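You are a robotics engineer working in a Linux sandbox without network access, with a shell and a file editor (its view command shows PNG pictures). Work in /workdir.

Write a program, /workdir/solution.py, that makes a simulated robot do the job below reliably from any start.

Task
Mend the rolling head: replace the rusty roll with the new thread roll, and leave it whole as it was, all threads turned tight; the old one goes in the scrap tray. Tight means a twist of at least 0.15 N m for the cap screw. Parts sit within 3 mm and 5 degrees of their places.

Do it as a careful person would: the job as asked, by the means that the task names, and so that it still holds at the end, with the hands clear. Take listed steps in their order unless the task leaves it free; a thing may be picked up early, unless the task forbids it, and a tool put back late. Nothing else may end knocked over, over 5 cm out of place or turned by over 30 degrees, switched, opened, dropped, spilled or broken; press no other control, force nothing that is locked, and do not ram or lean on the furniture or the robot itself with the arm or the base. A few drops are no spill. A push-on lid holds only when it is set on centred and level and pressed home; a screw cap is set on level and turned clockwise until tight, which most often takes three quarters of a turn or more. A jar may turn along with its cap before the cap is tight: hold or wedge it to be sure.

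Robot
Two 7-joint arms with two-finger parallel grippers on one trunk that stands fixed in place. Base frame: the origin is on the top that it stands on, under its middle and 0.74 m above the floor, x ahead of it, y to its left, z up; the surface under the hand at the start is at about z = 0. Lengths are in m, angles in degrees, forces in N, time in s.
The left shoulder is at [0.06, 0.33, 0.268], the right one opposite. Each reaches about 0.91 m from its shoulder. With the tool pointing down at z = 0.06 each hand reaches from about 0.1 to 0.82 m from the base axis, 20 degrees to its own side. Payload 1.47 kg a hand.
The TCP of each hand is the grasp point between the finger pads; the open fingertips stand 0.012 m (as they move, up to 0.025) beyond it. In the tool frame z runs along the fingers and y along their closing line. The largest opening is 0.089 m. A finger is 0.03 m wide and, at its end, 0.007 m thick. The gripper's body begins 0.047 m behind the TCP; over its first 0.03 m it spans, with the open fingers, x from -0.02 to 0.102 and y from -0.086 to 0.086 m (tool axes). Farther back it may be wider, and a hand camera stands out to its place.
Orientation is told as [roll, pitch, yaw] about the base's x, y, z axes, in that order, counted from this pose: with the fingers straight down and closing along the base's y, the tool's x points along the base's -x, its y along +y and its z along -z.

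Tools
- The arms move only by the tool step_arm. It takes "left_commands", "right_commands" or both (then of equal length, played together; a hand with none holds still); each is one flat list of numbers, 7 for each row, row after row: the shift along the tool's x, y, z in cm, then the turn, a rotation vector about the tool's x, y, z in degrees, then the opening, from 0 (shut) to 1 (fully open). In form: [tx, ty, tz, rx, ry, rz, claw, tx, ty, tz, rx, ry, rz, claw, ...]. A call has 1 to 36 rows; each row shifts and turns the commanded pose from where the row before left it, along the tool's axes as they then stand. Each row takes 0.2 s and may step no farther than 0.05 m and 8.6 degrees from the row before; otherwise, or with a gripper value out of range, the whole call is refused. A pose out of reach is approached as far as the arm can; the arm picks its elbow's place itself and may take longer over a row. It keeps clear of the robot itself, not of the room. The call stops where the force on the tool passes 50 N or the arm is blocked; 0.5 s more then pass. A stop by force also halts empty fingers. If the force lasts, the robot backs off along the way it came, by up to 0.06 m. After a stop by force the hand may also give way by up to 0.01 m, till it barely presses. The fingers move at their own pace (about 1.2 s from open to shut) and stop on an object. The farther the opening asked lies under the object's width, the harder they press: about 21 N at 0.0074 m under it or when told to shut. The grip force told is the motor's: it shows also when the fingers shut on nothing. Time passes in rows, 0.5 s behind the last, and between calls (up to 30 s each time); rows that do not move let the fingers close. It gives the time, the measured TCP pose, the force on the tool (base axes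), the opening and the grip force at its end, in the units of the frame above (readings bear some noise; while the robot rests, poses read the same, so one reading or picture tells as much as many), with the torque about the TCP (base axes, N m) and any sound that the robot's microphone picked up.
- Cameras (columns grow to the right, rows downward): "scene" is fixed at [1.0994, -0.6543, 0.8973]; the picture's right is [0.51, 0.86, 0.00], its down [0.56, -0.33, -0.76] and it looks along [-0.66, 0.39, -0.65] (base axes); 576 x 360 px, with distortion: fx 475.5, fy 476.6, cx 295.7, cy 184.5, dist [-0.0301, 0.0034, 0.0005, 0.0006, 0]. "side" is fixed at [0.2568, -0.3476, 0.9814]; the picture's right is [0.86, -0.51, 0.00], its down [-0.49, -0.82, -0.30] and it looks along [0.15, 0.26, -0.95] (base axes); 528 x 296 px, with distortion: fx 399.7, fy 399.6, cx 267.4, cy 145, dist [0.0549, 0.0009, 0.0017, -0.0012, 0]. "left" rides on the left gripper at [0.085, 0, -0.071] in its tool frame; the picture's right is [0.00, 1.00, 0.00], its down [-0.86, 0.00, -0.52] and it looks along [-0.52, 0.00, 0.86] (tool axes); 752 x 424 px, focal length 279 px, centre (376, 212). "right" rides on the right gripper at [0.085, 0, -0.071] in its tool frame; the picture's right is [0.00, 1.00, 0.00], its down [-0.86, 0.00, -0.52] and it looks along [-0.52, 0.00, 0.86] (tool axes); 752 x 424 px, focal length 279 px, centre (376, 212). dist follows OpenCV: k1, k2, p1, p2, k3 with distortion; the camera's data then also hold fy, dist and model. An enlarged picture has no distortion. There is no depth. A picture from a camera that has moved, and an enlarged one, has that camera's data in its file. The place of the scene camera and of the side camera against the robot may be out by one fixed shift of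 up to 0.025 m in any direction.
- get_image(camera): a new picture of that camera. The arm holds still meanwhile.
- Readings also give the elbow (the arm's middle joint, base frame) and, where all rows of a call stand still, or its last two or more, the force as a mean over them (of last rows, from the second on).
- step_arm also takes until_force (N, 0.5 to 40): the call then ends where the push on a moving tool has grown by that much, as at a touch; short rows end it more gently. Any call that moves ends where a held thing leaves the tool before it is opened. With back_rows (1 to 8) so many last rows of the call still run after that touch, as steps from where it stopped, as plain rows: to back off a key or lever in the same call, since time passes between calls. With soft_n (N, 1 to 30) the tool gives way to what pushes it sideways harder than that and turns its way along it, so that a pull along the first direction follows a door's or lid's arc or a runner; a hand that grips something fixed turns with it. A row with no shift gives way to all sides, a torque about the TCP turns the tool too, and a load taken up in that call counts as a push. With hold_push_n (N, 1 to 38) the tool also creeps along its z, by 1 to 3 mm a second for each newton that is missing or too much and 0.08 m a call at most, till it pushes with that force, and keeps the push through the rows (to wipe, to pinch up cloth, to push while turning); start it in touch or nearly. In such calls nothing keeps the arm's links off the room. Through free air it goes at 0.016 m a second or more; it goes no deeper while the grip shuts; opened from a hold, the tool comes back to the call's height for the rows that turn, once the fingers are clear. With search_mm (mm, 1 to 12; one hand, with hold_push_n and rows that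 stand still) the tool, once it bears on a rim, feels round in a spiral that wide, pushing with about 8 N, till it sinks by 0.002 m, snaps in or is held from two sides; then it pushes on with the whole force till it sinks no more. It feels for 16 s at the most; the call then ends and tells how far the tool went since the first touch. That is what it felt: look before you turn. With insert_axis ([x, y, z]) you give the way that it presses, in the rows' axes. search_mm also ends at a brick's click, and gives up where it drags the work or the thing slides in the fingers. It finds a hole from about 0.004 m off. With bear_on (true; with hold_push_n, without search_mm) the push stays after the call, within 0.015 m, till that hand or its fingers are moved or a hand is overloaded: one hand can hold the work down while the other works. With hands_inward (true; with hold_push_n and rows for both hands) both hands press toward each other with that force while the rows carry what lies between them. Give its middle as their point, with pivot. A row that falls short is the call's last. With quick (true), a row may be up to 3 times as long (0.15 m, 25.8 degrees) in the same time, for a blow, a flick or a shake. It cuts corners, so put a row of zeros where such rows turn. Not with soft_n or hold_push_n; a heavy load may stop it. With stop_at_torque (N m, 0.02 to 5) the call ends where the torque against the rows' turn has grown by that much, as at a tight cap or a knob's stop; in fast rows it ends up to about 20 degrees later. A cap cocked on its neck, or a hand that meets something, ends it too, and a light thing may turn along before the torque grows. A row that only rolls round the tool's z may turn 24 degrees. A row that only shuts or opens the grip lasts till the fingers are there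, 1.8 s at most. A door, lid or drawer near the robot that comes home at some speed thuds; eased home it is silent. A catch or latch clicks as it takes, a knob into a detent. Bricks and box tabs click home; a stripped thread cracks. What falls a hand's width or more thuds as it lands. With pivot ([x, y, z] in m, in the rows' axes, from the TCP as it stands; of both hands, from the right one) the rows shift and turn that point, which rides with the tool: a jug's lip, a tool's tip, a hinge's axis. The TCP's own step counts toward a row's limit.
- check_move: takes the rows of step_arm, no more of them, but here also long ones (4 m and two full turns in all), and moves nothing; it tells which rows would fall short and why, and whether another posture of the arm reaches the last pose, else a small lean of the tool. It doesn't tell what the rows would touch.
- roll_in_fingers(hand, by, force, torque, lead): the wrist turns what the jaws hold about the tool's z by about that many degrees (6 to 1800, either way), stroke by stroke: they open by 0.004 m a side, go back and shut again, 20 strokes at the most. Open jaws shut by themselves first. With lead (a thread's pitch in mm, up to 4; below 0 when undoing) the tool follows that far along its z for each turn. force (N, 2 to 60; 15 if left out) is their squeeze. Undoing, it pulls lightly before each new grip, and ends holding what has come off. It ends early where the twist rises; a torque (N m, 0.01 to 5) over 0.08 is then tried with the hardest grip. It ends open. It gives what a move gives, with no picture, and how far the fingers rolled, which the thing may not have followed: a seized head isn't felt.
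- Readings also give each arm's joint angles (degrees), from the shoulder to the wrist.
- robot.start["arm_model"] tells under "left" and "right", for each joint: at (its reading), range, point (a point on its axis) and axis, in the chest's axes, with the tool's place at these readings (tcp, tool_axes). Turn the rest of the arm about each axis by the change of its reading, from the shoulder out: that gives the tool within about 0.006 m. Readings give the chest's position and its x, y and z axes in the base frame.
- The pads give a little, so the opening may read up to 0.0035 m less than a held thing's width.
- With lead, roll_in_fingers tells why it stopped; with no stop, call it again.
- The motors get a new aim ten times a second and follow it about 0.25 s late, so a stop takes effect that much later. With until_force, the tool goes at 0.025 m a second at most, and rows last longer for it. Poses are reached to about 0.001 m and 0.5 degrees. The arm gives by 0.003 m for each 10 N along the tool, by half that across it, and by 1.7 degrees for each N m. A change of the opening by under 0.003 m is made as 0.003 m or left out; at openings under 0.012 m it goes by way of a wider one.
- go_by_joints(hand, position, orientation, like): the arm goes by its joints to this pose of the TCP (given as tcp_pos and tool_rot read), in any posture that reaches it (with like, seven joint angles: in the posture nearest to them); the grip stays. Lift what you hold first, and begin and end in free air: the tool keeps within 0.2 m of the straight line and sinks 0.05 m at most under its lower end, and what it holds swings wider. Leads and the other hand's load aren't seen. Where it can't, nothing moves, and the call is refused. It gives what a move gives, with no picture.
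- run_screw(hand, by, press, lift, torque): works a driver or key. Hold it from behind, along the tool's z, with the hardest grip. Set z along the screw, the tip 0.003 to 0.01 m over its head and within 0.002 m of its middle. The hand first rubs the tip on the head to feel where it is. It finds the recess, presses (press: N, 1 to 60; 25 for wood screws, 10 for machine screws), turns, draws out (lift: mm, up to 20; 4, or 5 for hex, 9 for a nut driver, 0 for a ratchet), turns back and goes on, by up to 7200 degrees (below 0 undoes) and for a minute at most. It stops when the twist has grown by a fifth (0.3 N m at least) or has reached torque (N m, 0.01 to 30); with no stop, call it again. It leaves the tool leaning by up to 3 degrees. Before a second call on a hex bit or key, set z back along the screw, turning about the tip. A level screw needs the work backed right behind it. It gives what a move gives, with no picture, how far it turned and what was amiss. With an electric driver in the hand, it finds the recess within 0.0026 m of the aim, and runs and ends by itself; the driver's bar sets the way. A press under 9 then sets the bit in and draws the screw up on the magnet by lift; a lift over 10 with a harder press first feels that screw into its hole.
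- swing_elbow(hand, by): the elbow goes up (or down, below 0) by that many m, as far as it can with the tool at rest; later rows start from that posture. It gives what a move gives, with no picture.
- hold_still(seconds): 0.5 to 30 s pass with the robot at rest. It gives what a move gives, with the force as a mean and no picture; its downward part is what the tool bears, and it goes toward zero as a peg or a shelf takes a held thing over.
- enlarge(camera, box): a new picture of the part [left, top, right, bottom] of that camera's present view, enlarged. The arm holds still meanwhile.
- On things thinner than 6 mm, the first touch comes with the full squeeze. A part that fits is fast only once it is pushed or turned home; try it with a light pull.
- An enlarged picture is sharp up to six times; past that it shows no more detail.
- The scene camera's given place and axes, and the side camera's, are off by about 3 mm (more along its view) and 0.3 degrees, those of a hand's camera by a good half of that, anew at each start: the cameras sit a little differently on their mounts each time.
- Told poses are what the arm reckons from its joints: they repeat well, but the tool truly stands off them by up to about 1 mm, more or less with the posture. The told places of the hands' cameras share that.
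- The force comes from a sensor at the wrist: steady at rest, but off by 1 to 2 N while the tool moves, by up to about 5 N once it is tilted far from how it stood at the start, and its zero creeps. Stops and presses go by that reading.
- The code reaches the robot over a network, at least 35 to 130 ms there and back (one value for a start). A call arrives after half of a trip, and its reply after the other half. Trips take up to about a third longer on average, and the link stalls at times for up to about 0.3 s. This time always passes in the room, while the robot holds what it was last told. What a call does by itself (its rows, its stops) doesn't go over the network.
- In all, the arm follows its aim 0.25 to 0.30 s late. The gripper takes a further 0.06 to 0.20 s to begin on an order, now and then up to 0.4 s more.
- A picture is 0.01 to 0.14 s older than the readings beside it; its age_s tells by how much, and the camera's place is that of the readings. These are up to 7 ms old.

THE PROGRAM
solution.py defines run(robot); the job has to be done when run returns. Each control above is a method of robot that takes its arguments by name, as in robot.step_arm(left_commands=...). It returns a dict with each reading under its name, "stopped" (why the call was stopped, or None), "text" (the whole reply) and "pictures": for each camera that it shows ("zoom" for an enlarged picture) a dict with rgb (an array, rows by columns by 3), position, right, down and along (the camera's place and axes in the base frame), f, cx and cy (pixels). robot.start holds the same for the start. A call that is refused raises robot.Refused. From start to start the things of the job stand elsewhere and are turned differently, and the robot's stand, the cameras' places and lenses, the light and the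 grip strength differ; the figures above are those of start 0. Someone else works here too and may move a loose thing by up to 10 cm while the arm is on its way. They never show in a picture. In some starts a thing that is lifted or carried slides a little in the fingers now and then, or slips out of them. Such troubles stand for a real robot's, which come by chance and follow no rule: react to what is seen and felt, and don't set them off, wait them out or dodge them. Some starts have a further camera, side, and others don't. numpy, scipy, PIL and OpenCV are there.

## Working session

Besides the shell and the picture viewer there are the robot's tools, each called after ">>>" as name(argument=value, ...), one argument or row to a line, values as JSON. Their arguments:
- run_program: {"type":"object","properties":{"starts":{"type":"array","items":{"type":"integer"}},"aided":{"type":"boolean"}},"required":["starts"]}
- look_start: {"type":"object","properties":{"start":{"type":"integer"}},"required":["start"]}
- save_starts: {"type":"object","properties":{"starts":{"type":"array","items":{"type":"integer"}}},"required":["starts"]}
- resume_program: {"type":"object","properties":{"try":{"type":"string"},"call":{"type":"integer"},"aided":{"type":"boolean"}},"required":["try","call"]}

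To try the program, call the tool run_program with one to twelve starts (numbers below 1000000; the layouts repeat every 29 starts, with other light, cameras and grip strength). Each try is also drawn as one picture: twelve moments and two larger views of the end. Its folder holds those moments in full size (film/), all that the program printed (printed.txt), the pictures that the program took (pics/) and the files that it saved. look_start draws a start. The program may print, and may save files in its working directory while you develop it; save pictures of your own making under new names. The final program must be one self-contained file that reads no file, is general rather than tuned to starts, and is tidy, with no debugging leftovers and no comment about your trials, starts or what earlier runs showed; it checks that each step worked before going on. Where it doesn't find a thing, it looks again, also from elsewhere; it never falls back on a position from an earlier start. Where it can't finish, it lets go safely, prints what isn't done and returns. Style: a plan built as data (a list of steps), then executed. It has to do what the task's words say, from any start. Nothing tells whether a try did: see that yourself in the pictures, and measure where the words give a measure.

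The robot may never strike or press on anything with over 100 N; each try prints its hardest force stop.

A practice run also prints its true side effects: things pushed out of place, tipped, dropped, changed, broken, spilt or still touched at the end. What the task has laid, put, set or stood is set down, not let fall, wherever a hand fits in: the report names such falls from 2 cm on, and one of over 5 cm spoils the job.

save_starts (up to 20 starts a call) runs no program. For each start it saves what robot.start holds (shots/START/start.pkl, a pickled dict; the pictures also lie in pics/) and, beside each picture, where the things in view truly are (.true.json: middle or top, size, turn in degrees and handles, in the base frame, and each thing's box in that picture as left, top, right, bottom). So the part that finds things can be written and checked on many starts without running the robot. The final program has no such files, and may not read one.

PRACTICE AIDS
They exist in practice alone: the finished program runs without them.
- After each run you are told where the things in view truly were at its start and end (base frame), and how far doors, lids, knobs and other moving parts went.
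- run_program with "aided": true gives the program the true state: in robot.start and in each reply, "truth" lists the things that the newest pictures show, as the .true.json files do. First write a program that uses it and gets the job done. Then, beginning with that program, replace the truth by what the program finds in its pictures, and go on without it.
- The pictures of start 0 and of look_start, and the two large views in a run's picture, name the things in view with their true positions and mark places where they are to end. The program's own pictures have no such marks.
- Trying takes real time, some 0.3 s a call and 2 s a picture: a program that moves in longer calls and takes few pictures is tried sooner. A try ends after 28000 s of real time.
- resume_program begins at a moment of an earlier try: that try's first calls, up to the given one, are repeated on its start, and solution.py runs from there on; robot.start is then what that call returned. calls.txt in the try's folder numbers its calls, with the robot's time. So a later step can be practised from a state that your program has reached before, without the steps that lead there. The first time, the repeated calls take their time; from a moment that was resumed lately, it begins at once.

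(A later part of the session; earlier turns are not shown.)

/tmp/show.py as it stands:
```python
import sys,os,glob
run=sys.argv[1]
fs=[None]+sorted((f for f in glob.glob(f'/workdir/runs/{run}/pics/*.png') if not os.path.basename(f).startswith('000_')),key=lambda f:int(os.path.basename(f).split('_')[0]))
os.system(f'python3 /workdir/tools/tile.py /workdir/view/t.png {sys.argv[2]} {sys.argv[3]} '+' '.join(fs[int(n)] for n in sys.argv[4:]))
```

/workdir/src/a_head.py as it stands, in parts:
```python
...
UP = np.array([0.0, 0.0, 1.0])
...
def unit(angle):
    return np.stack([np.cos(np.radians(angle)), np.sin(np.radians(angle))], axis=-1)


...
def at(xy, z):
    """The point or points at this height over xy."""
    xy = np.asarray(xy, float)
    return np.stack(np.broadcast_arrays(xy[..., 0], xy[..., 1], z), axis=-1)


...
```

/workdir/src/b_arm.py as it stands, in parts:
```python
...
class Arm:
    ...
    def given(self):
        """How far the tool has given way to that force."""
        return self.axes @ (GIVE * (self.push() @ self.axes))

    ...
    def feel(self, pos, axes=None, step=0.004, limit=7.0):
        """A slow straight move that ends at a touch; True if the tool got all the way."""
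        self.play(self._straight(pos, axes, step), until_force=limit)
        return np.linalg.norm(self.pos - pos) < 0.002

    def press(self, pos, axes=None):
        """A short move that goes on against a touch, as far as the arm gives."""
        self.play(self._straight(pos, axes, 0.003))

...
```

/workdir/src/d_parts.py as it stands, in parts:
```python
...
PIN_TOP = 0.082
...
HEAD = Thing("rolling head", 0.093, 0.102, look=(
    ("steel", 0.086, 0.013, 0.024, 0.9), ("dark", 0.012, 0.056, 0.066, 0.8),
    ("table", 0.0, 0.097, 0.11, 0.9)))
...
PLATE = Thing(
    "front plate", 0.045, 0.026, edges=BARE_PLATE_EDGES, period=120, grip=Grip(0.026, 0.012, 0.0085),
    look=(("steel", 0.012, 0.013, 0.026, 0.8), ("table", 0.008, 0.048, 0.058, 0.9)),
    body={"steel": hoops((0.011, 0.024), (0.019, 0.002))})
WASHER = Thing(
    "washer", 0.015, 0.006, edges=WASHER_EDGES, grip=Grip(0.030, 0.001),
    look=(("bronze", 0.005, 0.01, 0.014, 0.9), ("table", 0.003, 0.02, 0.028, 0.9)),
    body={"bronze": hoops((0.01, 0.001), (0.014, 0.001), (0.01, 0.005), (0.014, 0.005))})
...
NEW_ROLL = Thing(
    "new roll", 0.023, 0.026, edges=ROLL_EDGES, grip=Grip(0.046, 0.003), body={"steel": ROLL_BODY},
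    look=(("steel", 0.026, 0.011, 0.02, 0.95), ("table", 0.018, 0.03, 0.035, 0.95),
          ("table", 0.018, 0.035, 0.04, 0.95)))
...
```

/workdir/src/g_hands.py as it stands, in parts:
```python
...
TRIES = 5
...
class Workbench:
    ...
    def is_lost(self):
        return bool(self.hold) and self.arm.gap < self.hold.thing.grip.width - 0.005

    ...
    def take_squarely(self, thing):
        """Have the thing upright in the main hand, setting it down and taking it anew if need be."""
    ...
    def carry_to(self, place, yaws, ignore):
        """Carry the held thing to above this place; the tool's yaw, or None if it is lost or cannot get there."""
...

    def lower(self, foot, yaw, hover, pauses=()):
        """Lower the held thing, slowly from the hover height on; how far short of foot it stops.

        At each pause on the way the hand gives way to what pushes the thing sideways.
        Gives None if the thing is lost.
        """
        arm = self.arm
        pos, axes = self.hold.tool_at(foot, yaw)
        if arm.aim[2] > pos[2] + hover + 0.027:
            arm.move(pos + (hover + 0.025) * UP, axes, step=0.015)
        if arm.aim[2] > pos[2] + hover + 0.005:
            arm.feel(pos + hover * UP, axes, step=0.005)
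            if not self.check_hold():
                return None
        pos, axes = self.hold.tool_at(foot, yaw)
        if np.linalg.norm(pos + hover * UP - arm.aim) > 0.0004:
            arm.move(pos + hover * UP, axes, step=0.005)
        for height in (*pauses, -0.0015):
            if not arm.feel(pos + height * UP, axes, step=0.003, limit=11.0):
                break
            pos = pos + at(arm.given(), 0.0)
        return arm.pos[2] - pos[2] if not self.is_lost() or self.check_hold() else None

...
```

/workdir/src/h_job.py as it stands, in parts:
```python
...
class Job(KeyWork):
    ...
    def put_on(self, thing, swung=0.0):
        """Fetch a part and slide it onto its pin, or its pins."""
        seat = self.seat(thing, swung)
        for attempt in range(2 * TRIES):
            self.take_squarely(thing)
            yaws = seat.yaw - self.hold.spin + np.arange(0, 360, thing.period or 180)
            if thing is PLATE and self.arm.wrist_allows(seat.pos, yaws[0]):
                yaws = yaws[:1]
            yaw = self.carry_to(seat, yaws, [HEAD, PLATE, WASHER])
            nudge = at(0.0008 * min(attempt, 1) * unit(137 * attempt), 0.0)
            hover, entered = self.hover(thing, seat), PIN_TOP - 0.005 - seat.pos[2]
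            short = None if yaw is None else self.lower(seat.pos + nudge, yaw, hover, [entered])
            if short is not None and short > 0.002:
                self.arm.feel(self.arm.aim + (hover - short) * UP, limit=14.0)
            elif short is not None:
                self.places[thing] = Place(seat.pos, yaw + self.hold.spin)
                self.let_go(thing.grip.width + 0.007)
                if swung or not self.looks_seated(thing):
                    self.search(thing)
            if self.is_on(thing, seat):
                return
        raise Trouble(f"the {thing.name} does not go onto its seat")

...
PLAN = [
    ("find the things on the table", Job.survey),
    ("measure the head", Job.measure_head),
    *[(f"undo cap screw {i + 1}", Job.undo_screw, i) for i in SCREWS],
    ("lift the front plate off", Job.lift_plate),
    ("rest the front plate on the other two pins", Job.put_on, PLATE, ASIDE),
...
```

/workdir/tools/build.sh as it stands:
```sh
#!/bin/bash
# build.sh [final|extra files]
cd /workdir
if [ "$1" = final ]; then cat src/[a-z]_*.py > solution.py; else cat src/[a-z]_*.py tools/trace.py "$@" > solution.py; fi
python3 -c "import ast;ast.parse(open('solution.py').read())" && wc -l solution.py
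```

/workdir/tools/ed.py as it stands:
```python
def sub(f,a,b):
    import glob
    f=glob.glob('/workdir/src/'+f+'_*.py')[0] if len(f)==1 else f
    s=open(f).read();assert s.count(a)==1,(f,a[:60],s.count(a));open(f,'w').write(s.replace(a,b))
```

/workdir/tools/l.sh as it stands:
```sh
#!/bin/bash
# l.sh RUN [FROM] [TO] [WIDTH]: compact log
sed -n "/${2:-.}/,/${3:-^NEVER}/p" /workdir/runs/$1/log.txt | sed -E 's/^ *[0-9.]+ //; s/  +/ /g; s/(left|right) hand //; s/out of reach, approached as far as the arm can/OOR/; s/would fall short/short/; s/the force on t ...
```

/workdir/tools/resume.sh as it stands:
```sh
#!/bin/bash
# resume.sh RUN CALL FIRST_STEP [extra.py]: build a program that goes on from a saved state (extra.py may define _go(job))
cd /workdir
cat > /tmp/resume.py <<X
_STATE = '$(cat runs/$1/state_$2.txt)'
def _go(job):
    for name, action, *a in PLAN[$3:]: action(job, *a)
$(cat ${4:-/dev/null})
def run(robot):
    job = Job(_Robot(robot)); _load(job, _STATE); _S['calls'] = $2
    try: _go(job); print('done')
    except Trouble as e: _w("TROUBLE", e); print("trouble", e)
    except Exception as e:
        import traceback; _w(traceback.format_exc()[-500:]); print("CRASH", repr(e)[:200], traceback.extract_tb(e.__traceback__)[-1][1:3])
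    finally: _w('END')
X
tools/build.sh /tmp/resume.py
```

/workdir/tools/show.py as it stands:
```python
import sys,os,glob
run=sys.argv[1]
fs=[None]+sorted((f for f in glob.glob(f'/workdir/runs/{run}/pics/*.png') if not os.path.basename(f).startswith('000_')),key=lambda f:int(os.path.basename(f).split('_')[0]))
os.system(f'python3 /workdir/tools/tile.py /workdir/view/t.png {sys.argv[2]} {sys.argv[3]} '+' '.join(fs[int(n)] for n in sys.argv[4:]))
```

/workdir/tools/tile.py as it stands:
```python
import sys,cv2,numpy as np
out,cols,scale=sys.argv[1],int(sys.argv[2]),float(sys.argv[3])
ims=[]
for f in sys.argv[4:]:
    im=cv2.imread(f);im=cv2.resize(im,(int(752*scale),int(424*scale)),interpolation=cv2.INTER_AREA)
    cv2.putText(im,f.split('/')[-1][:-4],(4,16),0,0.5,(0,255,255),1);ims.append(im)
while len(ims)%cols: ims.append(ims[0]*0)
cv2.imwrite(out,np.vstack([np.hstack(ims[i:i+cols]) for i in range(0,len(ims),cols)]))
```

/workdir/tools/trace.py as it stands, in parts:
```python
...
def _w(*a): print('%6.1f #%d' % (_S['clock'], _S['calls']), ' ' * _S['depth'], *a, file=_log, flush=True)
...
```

View /workdir/view/t.png

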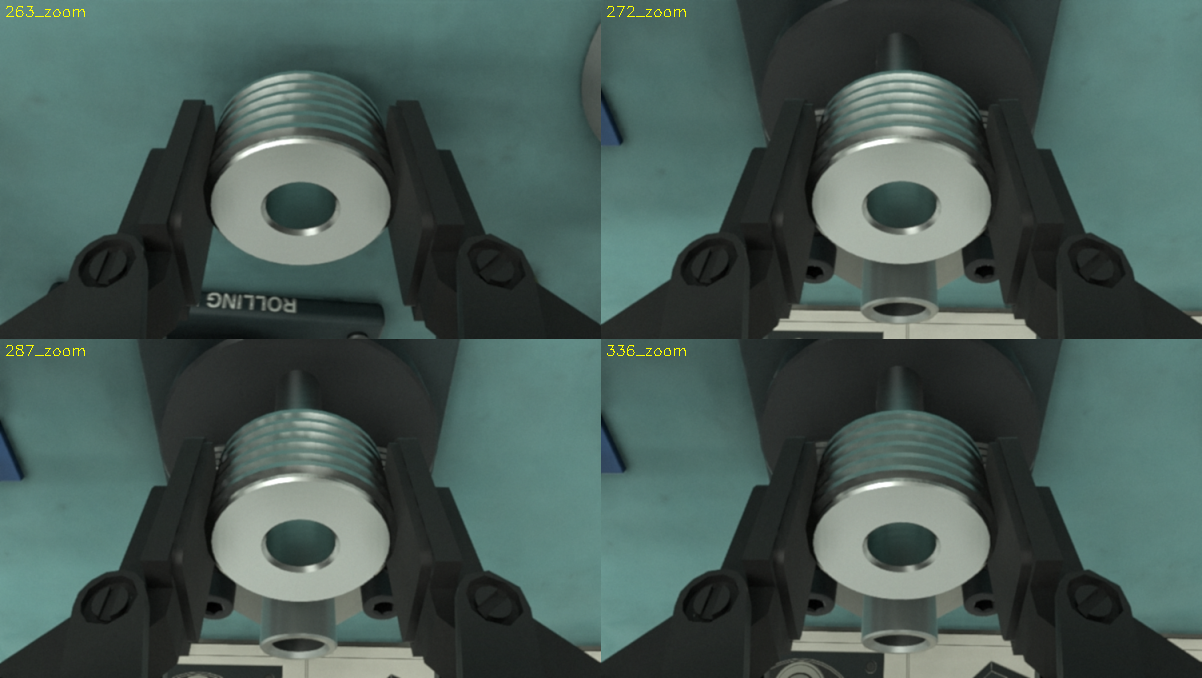

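```bash
cd /workdir && cat > /tmp/e.py <<'EOF'
exec(open('tools/ed.py').read())
sub('g', '''    def lower(self, foot, yaw, hover, pauses=()):
        """Lower the held thing, slowly from the hover height on; how far short of foot it stops.

        At each pause on the way the hand gives way to what pushes the thing sideways.
        Gives None if the thing is lost.
        """''', '''    def ease_in(self, pos, axes):
        """Go down to pos, giving way to the chamfer that the held thing catches on; how far it gave way."""
        arm, aside = self.arm, np.zeros(3)
        arm.feel(pos, axes, step=0.003, limit=11.0)
        for _ in range(TRIES):
            if 0.0012 < arm.pos[2] - pos[2] < 0.006 and not self.is_lost():
                aside += 1.5 * at(arm.given(), 0.0)
                arm.press(pos + aside, axes)
        return aside + at(arm.given(), 0.0)

    def lower(self, foot, yaw, hover, entered=None):
        """Lower the held thing, slowly from the hover height on; how far short of foot it stops.

        A thing that goes on pins is eased in as far as the entered height.  Gives None if it is lost.
        """''')
sub('g', '''        for height in (*pauses, -0.0015):
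            if not arm.feel(pos + height * UP, axes, step=0.003, limit=11.0):
                break
            pos = pos + at(arm.given(), 0.0)
''', '''        if entered is not None:
            pos = pos + self.ease_in(pos + entered * UP, axes)
        if entered is None or arm.pos[2] < pos[2] + entered + 0.002:
            arm.feel(pos - 0.0015 * UP, axes, step=0.003, limit=11.0)
''')
sub('h', "nudge = at(0.0008 * min(attempt, 1) * unit(137 * attempt), 0.0)", "nudge = at(0.0008 * np.sqrt(attempt) * unit(137 * attempt), 0.0)")
sub('h', "yaw, hover, [entered])", "yaw, hover, entered)")
EOF
python3 /tmp/e.py; cat > /tmp/x.py <<'EOF'
def _go(job):
    for name, action, *a in PLAN[9:12]: action(job, *a)
EOF
tools/resume.sh 042_start241 208 9 /tmp/x.py; grep -n "^20[6-9]\|^ *20[6-9]" runs/042_start241/calls.txt | head
```

```text
2064 solution.py
206:206 493.7 s step_arm
207:207 497.6 s step_arm
208:208 497.7 s get_image
209:209 497.9 s check_move
```

>>> resume_program(
  try="042_start241",
  call=208,
  aided=true,
)

```text
start 241: the program ran to its end; ended at 622 s after 98 calls; force stops 0; side effects: none; picture: runs/043_start241/film.png
truly, at the start (base frame, m): thread roll middle [0.036, -0.128, 0.013], turned -88.0 degrees; thread roll middle [0.215, -0.177, 0.057], turned -90.0 degrees; thread roll middle [0.215, -0.123, 0.057], turned -90.0 degrees; bronze thrust washer middle [0.215, -0.123, 0.073], turned -90.0 degrees; front plate middle [0.192, -0.15, 0.089], turned -90.0 degrees; cap screw middle [0.169, -0.15, 0.082], turned -90.0 degrees; cap screw middle [0.216, -0.177, 0.082], turned -90.0 degrees; cap screw middle [0.215, -0.123, 0.082], turned -90.0 degrees; rusty roll middle [0.169, -0.15, 0.057], turned -90.0 degrees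; scrap tray top [0.169, 0.093, 0.004], turned -58.0 degrees; leaflet middle [0.508, -0.097, 0.133], turned -92.0 degrees; tee handled hex key middle [0.23, -0.355, 0.058], turned -90.0 degrees; scrap tray middle [0.169, 0.093, 0.015], turned -58.0 degrees
truly, at the end (base frame, m): thread roll middle [0.169, -0.15, 0.057], turned -95.0 degrees; bronze thrust washer middle [0.169, -0.15, 0.073], turned 91.0 degrees; thread roll middle [0.215, -0.177, 0.057], turned -90.0 degrees; bronze thrust washer middle [0.216, -0.177, 0.073], turned -90.0 degrees; thread roll middle [0.215, -0.123, 0.057], turned -90.0 degrees; bronze thrust washer middle [0.216, -0.123, 0.073], turned -90.0 degrees; front plate middle [0.192, -0.15, 0.089], turned -90.0 degrees; cap screw middle [0.169, -0.15, 0.089], turned -34.0 degrees; cap screw middle [0.216, -0.177, 0.089], turned -29.0 degrees; cap screw middle [0.216, -0.123, 0.089], turned -36.0 degrees; rusty roll middle [0.17, 0.094, 0.017], turned -59.0 degrees; scrap tray top [0.169, 0.093, 0.004], turned -58.0 degrees; scrap tray middle [0.169, 0.093, 0.015], turned -58.0 degrees; leaflet middle [0.508, -0.097, 0.133], turned -92.0 degrees
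done
```

```bash
cd /workdir && tools/l.sh 043_start241 | grep -E "feel|press|lower|looks|measure" | head -60
```

```text
#221 feel [35.7 -128.3 26.6] miss [0.5 0.5 0.2] dF [ 0.1 0.4 -0.4] gap 60.0 elb -0.15
#223 feel [35.7 -128.3 41.6] miss [-0.0 -0.2 0.1] dF [ 0.5 -0.2 -2.8] gap 45.6 elb -0.16
#224 measure -> True new roll [1.1 -0.1 0.5 0.1 0.0] q0.84 pic3 err [-0.3 -0.3 0.2] tilt 0
#230 measure -> True new roll [0.9 -0.0 0.3 0.0 0.0] q0.78 pic4 err [-0.2 -0.1 0.2] tilt 0
#232 feel [169.8 -149.8 114.3] miss [0.1 -0.2 0.1] dF [ 0. 0.3 -0.3] gap 45.6 elb -0.02
#233 measure -> True new roll [1.4 -0.1 -0.1 0.4 0.0] q0.72 pic5 err [-0.5 0.1 0.5] tilt 0
#235 feel [170.2 -149.7 102.9] miss [-0.3 0.4 2.6] dF [-4.5 -2.7 6.7] gap 45.6 elb -0.02
#236 press [169.2 -150.3 102.9] miss [0.2 0.2 -0.1] dF [-0.5 1.5 -0.1] dM [ 0.04 0.04 -0.01]
#237 feel [169.1 -150.1 68.4] miss [0.1 0.1 2.3] dF [ 0.1 -0.1 0.3] gap 45.6 elb -0.02
#237 lower [168.9 -149.9 44.0],359.9,0.044,0.033 -> 0.000778 
#242 looks_seated new_roll -> True 
#251 feel [122.7 -33.5 26.1] miss [0.0 0.8 0.1] dF [-0.2 0.1 0. ] gap 44.4 elb 0.01
#253 feel [122.7 -33.5 41.1] miss [-0.1 0.5 0.3] dF [-0.4 0.1 -0.3] gap 30.0 elb 0.02
#254 measure -> True washer [-1.5 0.2 21.0 -0.0 0.0] q0.92 pic9 err [0.5 0.2 -0.6] tilt 0
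#259 measure -> True washer [-1.7 0.1 21.1 -0.0 -0.0] q0.90 pic10 err [0.8 -0.2 -0.8] tilt 0
#261 feel [170.5 -149.8 115.1] miss [0.4 0.4 -0.6] dF [ 0. 0.1 -0.4] gap 30.0 elb 0.09
#262 measure -> True washer [-1.6 0.1 21.2 -0.1 -0.0] q0.89 pic11 err [0.7 -0.5 -0.7] tilt 0
#263 feel [170.5 -149.7 104.2] miss [0.1 -0.1 0.5] dF [-0.6 -0.3 0.8] gap 30.0 elb 0.09
#264 feel [170.4 -149.8 95.7] miss [-0.1 -0.0 8.3] dF [-0.1 -0.4 -0.3] gap 30.0 elb 0.09
#264 lower [168.9 -149.9 70.0],179.9,0.018,0.007 -> 0.00682 
#265 feel [170.3 -149.7 115.3] miss [0.2 0.0 0.0] dF [-0.2 0. -0.3] gap 30.0 elb 0.09
#269 measure -> True washer [-1.6 -0.0 21.1 -2.1 -0.0] q0.89 pic12 err [1.0 -0.3 -0.8] tilt 2
#271 feel [169.1 -149.3 104.1] miss [0.4 -0.1 0.5] dF [-0.2 -0.7 0.6] gap 30.0 elb 0.07
#272 feel [169.0 -149.5 95.6] miss [0.5 0.1 8.5] dF [-0.1 -0.1 -0.3] gap 30.0 elb 0.07
#272 lower [168.3 -149.3 70.0],179.9,0.018,0.007 -> 0.006978 
#273 feel [169.5 -149.4 115.2] miss [-0.2 0.1 0.2] dF [ 0. -0.3 -0.3] gap 30.0 elb 0.07
#276 measure -> True washer [-1.7 0.0 20.6 -3.4 -0.0] q0.74 pic13 err [0.7 -0.3 -1.4] tilt 2
#278 feel [169.4 -150.9 103.7] miss [-0.3 0.4 0.7] dF [-0.1 1.2 2. ] gap 30.0 elb 0.07
#279 feel [169.3 -150.8 95.2] miss [-0.7 0.7 0.9] dF [-0.7 0.3 1.5] gap 30.0 elb 0.07
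#279 lower [168.9 -151.0 70.0],179.9,0.018,0.007 -> -0.0006036 
#285 looks_seated washer -> True 
#290 feel [246.4 -149.6 109.9] miss [0.2 -0.2 -0.1] dF [0.2 0. 0.2] gap 33.1 elb 0.02
#292 press [238.8 -149.8 115.3] miss [0.6 0.2 -1.3] dF [ 1.4 -0.5 -2.8] dM [-0.02 -0.12 -0.02]
#293 press [239.0 -149.9 115.3] miss [0.4 0.4 -1.3] dF [ 0.8 -0.8 -2.8] dM [-0.03 -0.1 0. ]
#295 feel [239.0 -149.9 135.0] miss [-0.2 0.1 -0.4] dF [-0.1 -0.1 -2.9] gap 26.0 elb 0.04
#296 measure -> True front plate [-9.1 -0.1 11.1 1.1 -60.6] q0.72 pic15 err [-3.9 -6.9 -0.5] tilt 1
#299 measure -> True front plate [-9.1 -0.1 11.1 0.7 -60.6] q0.75 pic16 err [-4.1 -6.1 -0.7] tilt 0
#300 feel [204.5 -141.8 114.0] miss [-0.3 0.3 -0.1] dF [-0.1 0. 0.3] gap 26.0 elb 0.01
#301 feel [204.5 -141.8 111.5] miss [-0.3 0.3 1.8] dF [-1.4 -1.5 5.2] gap 26.0 elb 0.01
#301 lower [199.9 -149.9 76.0],240.5,0.017,0.001 -> 0.0003495 
#306 looks_seated front_plate -> True 
```

```bash
cd /workdir && tools/l.sh 043_start241 | grep -E "fit_rise" | head; ls runs/043_start241/pics | grep png | head -30; python3 tools/show.py 043_start241 2 1.0 6 11 12 13
```

```text
#242 fit_rise -> 0.001681 q0.62 pic6
#285 fit_rise -> -0.001528 q0.62 pic14
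#306 fit_rise -> -0.000129 q0.73 pic17
247_right.png
256_right.png
258_zoom.png
264_zoom.png
270_zoom.png
273_zoom.png
283_zoom.png
287_right.png
289_zoom.png
295_zoom.png
301_zoom.png
304_zoom.png
311_zoom.png
318_zoom.png
327_zoom.png
339_zoom.png
342_zoom.png
350_zoom.png
```

View /workdir/view/t.png

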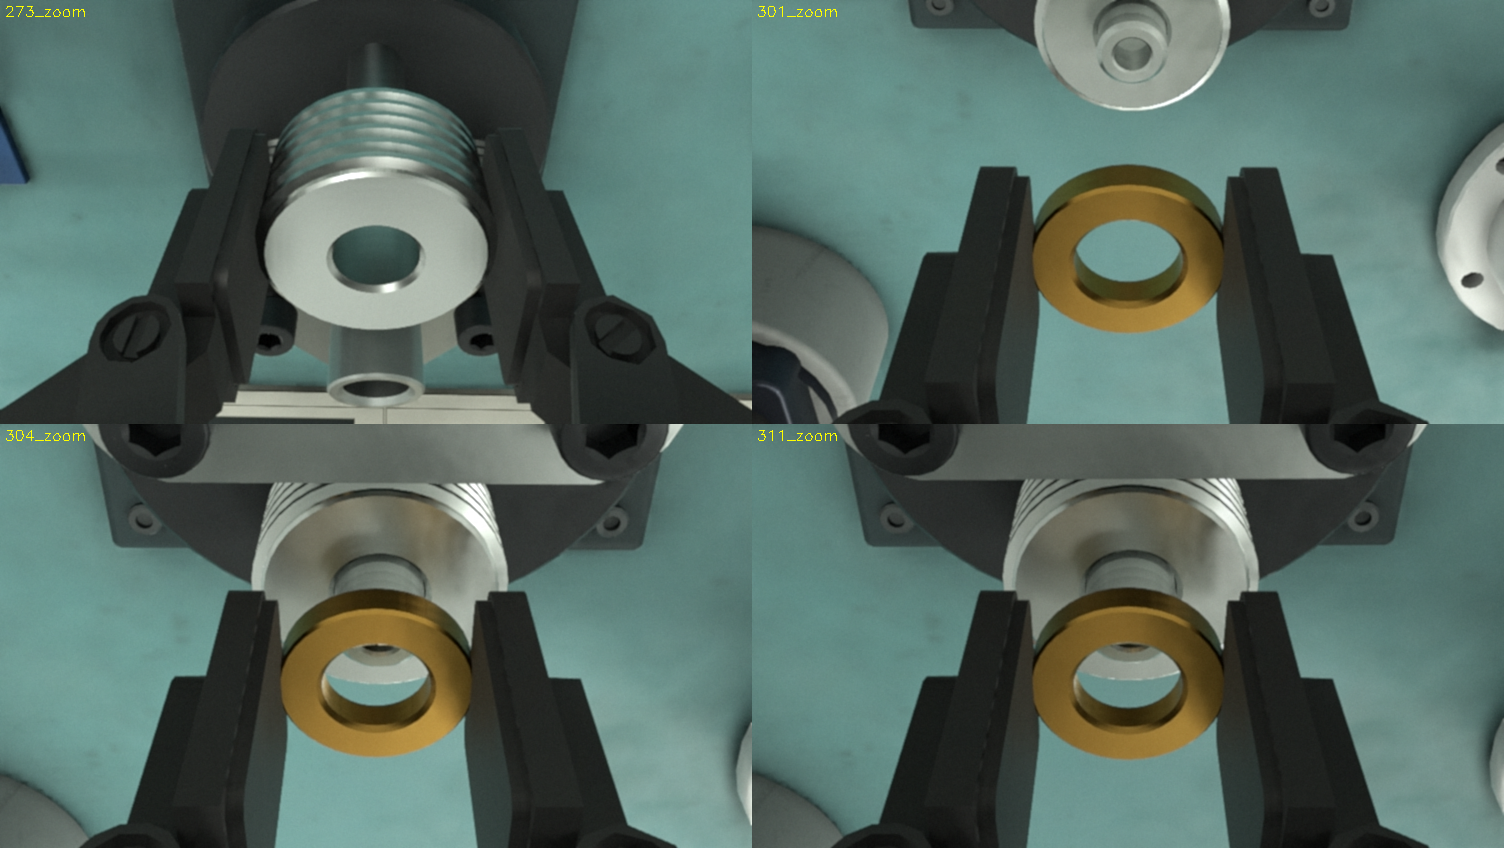

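```bash
cd /workdir && cat > /tmp/e.py <<'EOF'
exec(open('tools/ed.py').read())
sub('g', '''            if 0.0012 < arm.pos[2] - pos[2] < 0.006 and not self.is_lost():
                aside += 1.5 * at(arm.given(), 0.0)
                arm.press(pos + aside, axes)
''', '''            if arm.pos[2] > pos[2] + 0.0012 and not self.is_lost():
                aside += 1.5 * at(arm.given(), 0.0)
                arm.press(at(pos + aside, max(pos[2], arm.pos[2] - 0.0025)), axes)
''')
sub('g', "giving way to the chamfer that the held thing catches on", "giving way to the taper that the held thing catches on")
sub('h', "hover, entered = self.hover(thing, seat), PIN_TOP - 0.005 - seat.pos[2]", "hover, entered = self.hover(thing, seat), max(PIN_TOP - 0.008 - seat.pos[2], 0.001)")
EOF
python3 /tmp/e.py; cat > /tmp/x.py <<'EOF'
def _offs(job, thing, offs):
    seat = job.seat(thing)
    for r, a in offs:
        job.take_squarely(thing)
        yaw = job.carry_to(seat, seat.yaw + np.array([0, 180]), [HEAD, PLATE, WASHER])
        if yaw is None: continue
        hover, entered = job.hover(thing, seat), max(PIN_TOP - 0.008 - seat.pos[2], 0.001)
        _w('OFFSET', r, a)
        short = job.lower(seat.pos + at(r * 1e-3 * unit(a), 0.0), yaw, hover, entered)
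        if short is not None: job.arm.feel(job.arm.aim + (hover - short) * UP, limit=14.0)
def _go(job):
    offs = [(0, 0), (1, 0), (1, 90), (1, 180), (1, 270), (2, 45), (2, 135), (2, 225), (2, 315)]
    _offs(job, NEW_ROLL, offs)
    job.put_on(NEW_ROLL)
    _offs(job, WASHER, offs)
    job.put_on(WASHER)
EOF
tools/resume.sh 042_start241 208 9 /tmp/x.py
```

```text
2078 solution.py
```

>>> resume_program(
  try="042_start241",
  call=208,
  aided=true,
)

```text
start 241: the program ran to its end; ended at 805 s after 270 calls; force stops 0; side effects: none; picture: runs/044_start241/film.png
truly, at the start (base frame, m): thread roll middle [0.036, -0.128, 0.013], turned -88.0 degrees; thread roll middle [0.215, -0.177, 0.057], turned -90.0 degrees; thread roll middle [0.215, -0.123, 0.057], turned -90.0 degrees; bronze thrust washer middle [0.215, -0.123, 0.073], turned -90.0 degrees; front plate middle [0.192, -0.15, 0.089], turned -90.0 degrees; cap screw middle [0.169, -0.15, 0.082], turned -90.0 degrees; cap screw middle [0.216, -0.177, 0.082], turned -90.0 degrees; cap screw middle [0.215, -0.123, 0.082], turned -90.0 degrees; rusty roll middle [0.169, -0.15, 0.057], turned -90.0 degrees; scrap tray top [0.169, 0.093, 0.004], turned -58.0 degrees; leaflet middle [0.508, -0.097, 0.133], turned -92.0 degrees; tee handled hex key middle [0.23, -0.355, 0.058], turned -90.0 degrees; scrap tray middle [0.169, 0.093, 0.015], turned -58.0 degrees
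truly, at the end (base frame, m): thread roll middle [0.169, -0.15, 0.057], turned 113.0 degrees; bronze thrust washer middle [0.169, -0.15, 0.073], turned 90.0 degrees; thread roll middle [0.215, -0.177, 0.057], turned -90.0 degrees; bronze thrust washer middle [0.215, -0.177, 0.073], turned -90.0 degrees; thread roll middle [0.215, -0.123, 0.057], turned -90.0 degrees; bronze thrust washer middle [0.215, -0.123, 0.073], turned -90.0 degrees; front plate middle [0.229, -0.143, 0.089], turned -149.0 degrees; cap screw middle [0.216, -0.123, 0.089], turned -94.0 degrees; cap screw middle [0.216, -0.177, 0.089], turned -89.0 degrees; cap screw middle [0.262, -0.15, 0.075], turned -96.0 degrees; rusty roll middle [0.17, 0.094, 0.017], turned -59.0 degrees; scrap tray top [0.169, 0.093, 0.004], turned -58.0 degrees; tee handled hex key middle [0.23, -0.355, 0.058], turned -90.0 degrees; scrap tray middle [0.169, 0.093, 0.015], turned -58.0 degrees; leaflet middle [0.508, -0.097, 0.133], turned -92.0 degrees
done
```

```bash
cd /workdir && tools/l.sh 044_start241 | grep -E "OFFSET|press|lower|looks|measure" | sed -E 's/ dM.*//; s/q0.*//; s/\[[0-9.]+ -[0-9.]+ 44.0\],//; s/measure -> True//' | awk '/ (new roll|washer) \[/{m=$0; next} /OFFSET/{print $0, m; next} {print}' | head -110
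```

```text
#230 OFFSET 0 0 #230  new roll [1.0 0.1 -0.2 0.2 0.0] 
#236 press [170.4 -149.9 102.1] miss [0.0 0.6 2.3] dF [-3.8 -0.5 4.6]
#237 press [169.5 -150.0 101.9] miss [0.7 0.1 1.6] dF [-2. -0.5 4.1]
#238 press [169.1 -150.1 101.0] miss [0.5 0.1 0.1] dF [0. 0.3 0.3]
#239 press [169.1 -150.1 99.3] miss [0.6 0.1 -0.2] dF [-0.1 0.7 0.2]
#240 lower 359.9,0.044,0.03 -> 0.0005672 
#245 OFFSET 1 0 #245  new roll [1.4 0.0 -0.8 1.0 0.0] 
#248 press [171.3 -149.9 103.2] miss [0.2 -0.8 0.3] dF [ 0.1 -0.1 -0.1]
#249 press [171.4 -149.9 101.0] miss [0.1 -0.3 2.0] dF [-1.2 -1.5 5.1]
#250 press [171.1 -150.3 100.5] miss [0.3 0.1 2.5] dF [-1.2 -1.4 5.2]
#251 press [170.8 -150.6 100.5] miss [0.6 0.4 2.5] dF [-1.2 -1.3 5.1]
#252 press [170.5 -150.9 100.5] miss [0.9 0.7 2.5] dF [-1.5 -0.4 5.9]
#252 lower 359.9,0.044,0.03 -> 0.03381 
#257 OFFSET 1 90 #257  new roll [-3.3 -0.1 -0.1 12.4 0.0] 
#260 press [165.6 -148.8 101.6] miss [0.0 -0.2 2.5] dF [ 1. -7.2 8.4]
#261 press [165.4 -150.4 101.6] miss [0.2 0.3 -0.5] dF [0. 0. 0.1]
#262 press [165.4 -150.4 99.2] miss [-0.1 0.4 0.1] dF [ 0.1 -0.1 0. ]
#263 lower 359.9,0.044,0.03 -> 0.001248 
#273 lower [274.0 -18.0 0.0],265.6,0.012 -> 0.00122 
#291 OFFSET 1 180 #291  new roll [0.9 0.1 -0.4 0.2 0.0] 
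#296 press [167.4 -149.8 102.0] miss [0.7 -0.2 0.5] dF [ 5.9 -0.1 1.5]
#297 press [168.7 -149.8 100.0] miss [-0.3 -0.1 -0.4] dF [1.7 0.6 0.1]
#298 lower 179.9,0.044,0.03 -> 0.0003373 
#302 OFFSET 1 270 #302  new roll [0.8 0.2 -0.5 0.8 0.0] 
#305 press [168.9 -150.4 99.5] miss [-0.2 -0.0 0.7] dF [1.5 2. 0.5]
#306 lower 179.9,0.044,0.03 -> 0.0003029 
#310 OFFSET 2 45 #310  new roll [0.7 0.2 -0.5 1.0 0.0] 
#313 press [169.6 -148.2 101.7] miss [-0.3 -0.7 2.6] dF [-4.6 -5.1 8.9]
#314 press [168.6 -149.3 101.8] miss [0.7 0.3 2.5] dF [-2.1 -3.1 7.7]
#315 press [168.1 -150.0 101.8] miss [0.3 0.2 0.0] dF [1.3 0.3 0.4]
#316 press [168.4 -150.0 99.5] miss [-0.1 -0.2 0.6] dF [ 0. 0.5 -0.3]
#317 lower 179.9,0.044,0.03 -> 0.0002771 
#321 OFFSET 2 135 #321  new roll [0.7 0.1 -0.4 1.0 0.0] 
#324 press [166.7 -148.3 103.5] miss [0.2 0.3 2.5] dF [0.1 1.8 4.5]
#325 press [166.7 -147.9 103.5] miss [0.1 -0.2 2.5] dF [-1.3 -0.6 8.7]
#326 press [166.4 -148.0 103.5] miss [0.4 -0.1 2.5] dF [-1.2 -0.5 8.7]
#327 press [166.2 -148.2 103.5] miss [0.4 -0.0 2.4] dF [ 2.8 -0.8 6. ]
#328 press [166.8 -148.3 103.4] miss [-0.2 0.1 2.6] dF [-0.2 0.5 6.2]
#328 lower 179.9,0.044,0.03 -> 0.03641 
#333 OFFSET 2 225 #333  new roll [0.6 0.1 -0.5 1.5 0.0] 
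#336 press [168.2 -151.1 99.5] miss [0.4 0.8 0.7] dF [1.3 1.6 0.6]
#337 lower 179.9,0.044,0.03 -> 0.0004288 
#341 OFFSET 2 315 #341  new roll [0.5 0.1 -0.5 1.6 0.0] 
#344 press [169.7 -150.6 101.2] miss [0.4 0.5 2.3] dF [-3.5 1.6 6. ]
#345 press [168.9 -150.3 101.0] miss [1.0 0.4 2.4] dF [-2. 0.3 6.4]
#346 press [168.5 -150.2 100.9] miss [0.4 -0.1 0.1] dF [1.2 1.8 0.9]
#347 press [168.8 -149.8 99.5] miss [0.2 -0.3 -0.2] dF [0.9 1.3 0.4]
#348 lower 179.9,0.044,0.03 -> -9.927e-05 
#354 lower 179.9,0.044,0.03 -> 0.01586 
#361 lower 179.9,0.044,0.03 -> -8.811e-05 
#366 looks_seated new_roll -> True 
#382 OFFSET 0 0 #382  washer [-1.1 0.2 21.2 -0.0 -0.0] 
#387 press [169.9 -150.1 102.2] miss [-0.3 -0.2 0.7] dF [-0.6 0.7 0.2]
#388 press [169.8 -149.9 101.3] miss [-0.2 -0.2 0.4] dF [-0.2 0.7 0.1]
#389 lower [168.9 -149.9 70.0],179.9,0.018,0.004 -> -0.0006605 
#393 OFFSET 1 0 #393  washer [-1.1 -0.1 21.1 -1.2 0.0] 
#396 press [169.9 -150.8 102.0] miss [-0.1 0.7 1.7] dF [-1.8 0.4 4.1]
#397 press [169.5 -150.7 101.2] miss [-0.1 0.3 1.0] dF [-1.1 2.1 1.4]
#398 lower [169.9 -149.9 70.0],179.9,0.018,0.004 -> -0.0002419 
#402 OFFSET 1 90 #402  washer [-1.1 -0.0 20.9 -4.1 -0.0] 
#405 press [168.4 -149.0 101.9] miss [-0.1 -0.1 2.7] dF [ 0.4 -6.4 6.8]
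#406 press [168.3 -150.5 102.1] miss [-0.0 0.8 2.3] dF [-0.7 -1.6 3.9]
#407 press [168.1 -150.8 101.9] miss [0.2 1.1 2.4] dF [-0.8 -1.7 3.8]
#408 press [167.9 -151.2 101.8] miss [0.2 0.9 0.6] dF [-0.5 0.2 0.1]
#409 press [167.7 -151.2 100.9] miss [0.2 0.8 0.5] dF [-0.5 0.3 0. ]
#410 lower [168.9 -148.9 70.0],179.9,0.018,0.004 -> -0.0008976 
#414 OFFSET 1 180 #414  washer [-1.0 -0.0 20.8 -5.3 -0.0] 
#417 press [166.9 -150.7 102.1] miss [0.1 0.4 0.3] dF [ 1.9 -0.1 0.1]
#418 press [167.3 -150.8 100.8] miss [-0.2 0.6 0.4] dF [0.8 0.1 0.2]
#419 lower [167.9 -149.9 70.0],179.9,0.018,0.004 -> -0.0002856 
#423 OFFSET 1 270 #423  washer [-0.9 -0.0 20.8 -5.2 -0.0] 
#426 lower [168.9 -150.9 70.0],179.9,0.018,0.004 -> -0.0008339 
#430 OFFSET 2 45 #430  washer [-0.9 0.1 20.9 -5.2 -0.0] 
#433 press [169.2 -148.6 102.9] miss [-0.0 -0.0 2.9] dF [-2.6 -3.5 6.4]
#434 press [168.5 -149.3 103.3] miss [0.6 0.7 2.5] dF [-1. -3.6 5.7]
#435 press [168.2 -150.2 103.3] miss [0.6 1.2 2.1] dF [-1. -1.6 3.7]
#436 press [167.9 -150.5 102.9] miss [0.8 1.3 2.2] dF [-1. -1.3 3.5]
#437 press [167.6 -150.8 102.6] miss [0.8 1.3 2.1] dF [-0.9 -1.3 3.4]
#437 lower [170.3 -148.4 70.0],179.9,0.018,0.004 -> 0.007783 
#442 OFFSET 2 135 #442  washer [-0.9 0.0 20.8 -6.2 -0.0] 
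#445 press [166.1 -148.6 102.9] miss [0.7 -0.2 2.0] dF [ 0.9 -1.8 3.2]
#446 press [166.2 -149.0 102.4] miss [0.6 0.2 2.4] dF [ 1. -1.7 3.3]
#447 press [166.4 -149.4 102.3] miss [0.4 -0.0 2.1] dF [ 0.6 -1.5 3.4]
#448 press [166.4 -149.7 101.9] miss [0.4 0.3 2.5] dF [ 0.9 -1.5 3.2]
#449 press [166.6 -150.0 101.9] miss [0.2 0.6 2.4] dF [ 1. -1.6 3.4]
#449 lower [167.5 -148.4 70.0],179.9,0.018,0.004 -> 0.007562 
#454 OFFSET 2 225 #454  washer [-0.9 0.0 20.7 -6.1 -0.0] 
#457 lower [167.5 -151.3 70.0],179.9,0.018,0.004 -> 4.564e-06 
#461 OFFSET 2 315 #461  washer [-0.9 0.1 20.7 -6.1 -0.0] 
#464 press [168.2 -151.2 101.3] miss [-0.6 0.7 1.1] dF [-1.9 1.3 0.8]
#465 press [167.8 -150.9 100.7] miss [-0.4 0.6 1.0] dF [-0.2 2.1 0.8]
#466 lower [170.3 -151.3 70.0],179.9,0.018,0.004 -> -0.0002011 
#473 lower [168.9 -149.9 70.0],179.9,0.018,0.004 -> 0.0007908 
#478 looks_seated washer -> True 
```

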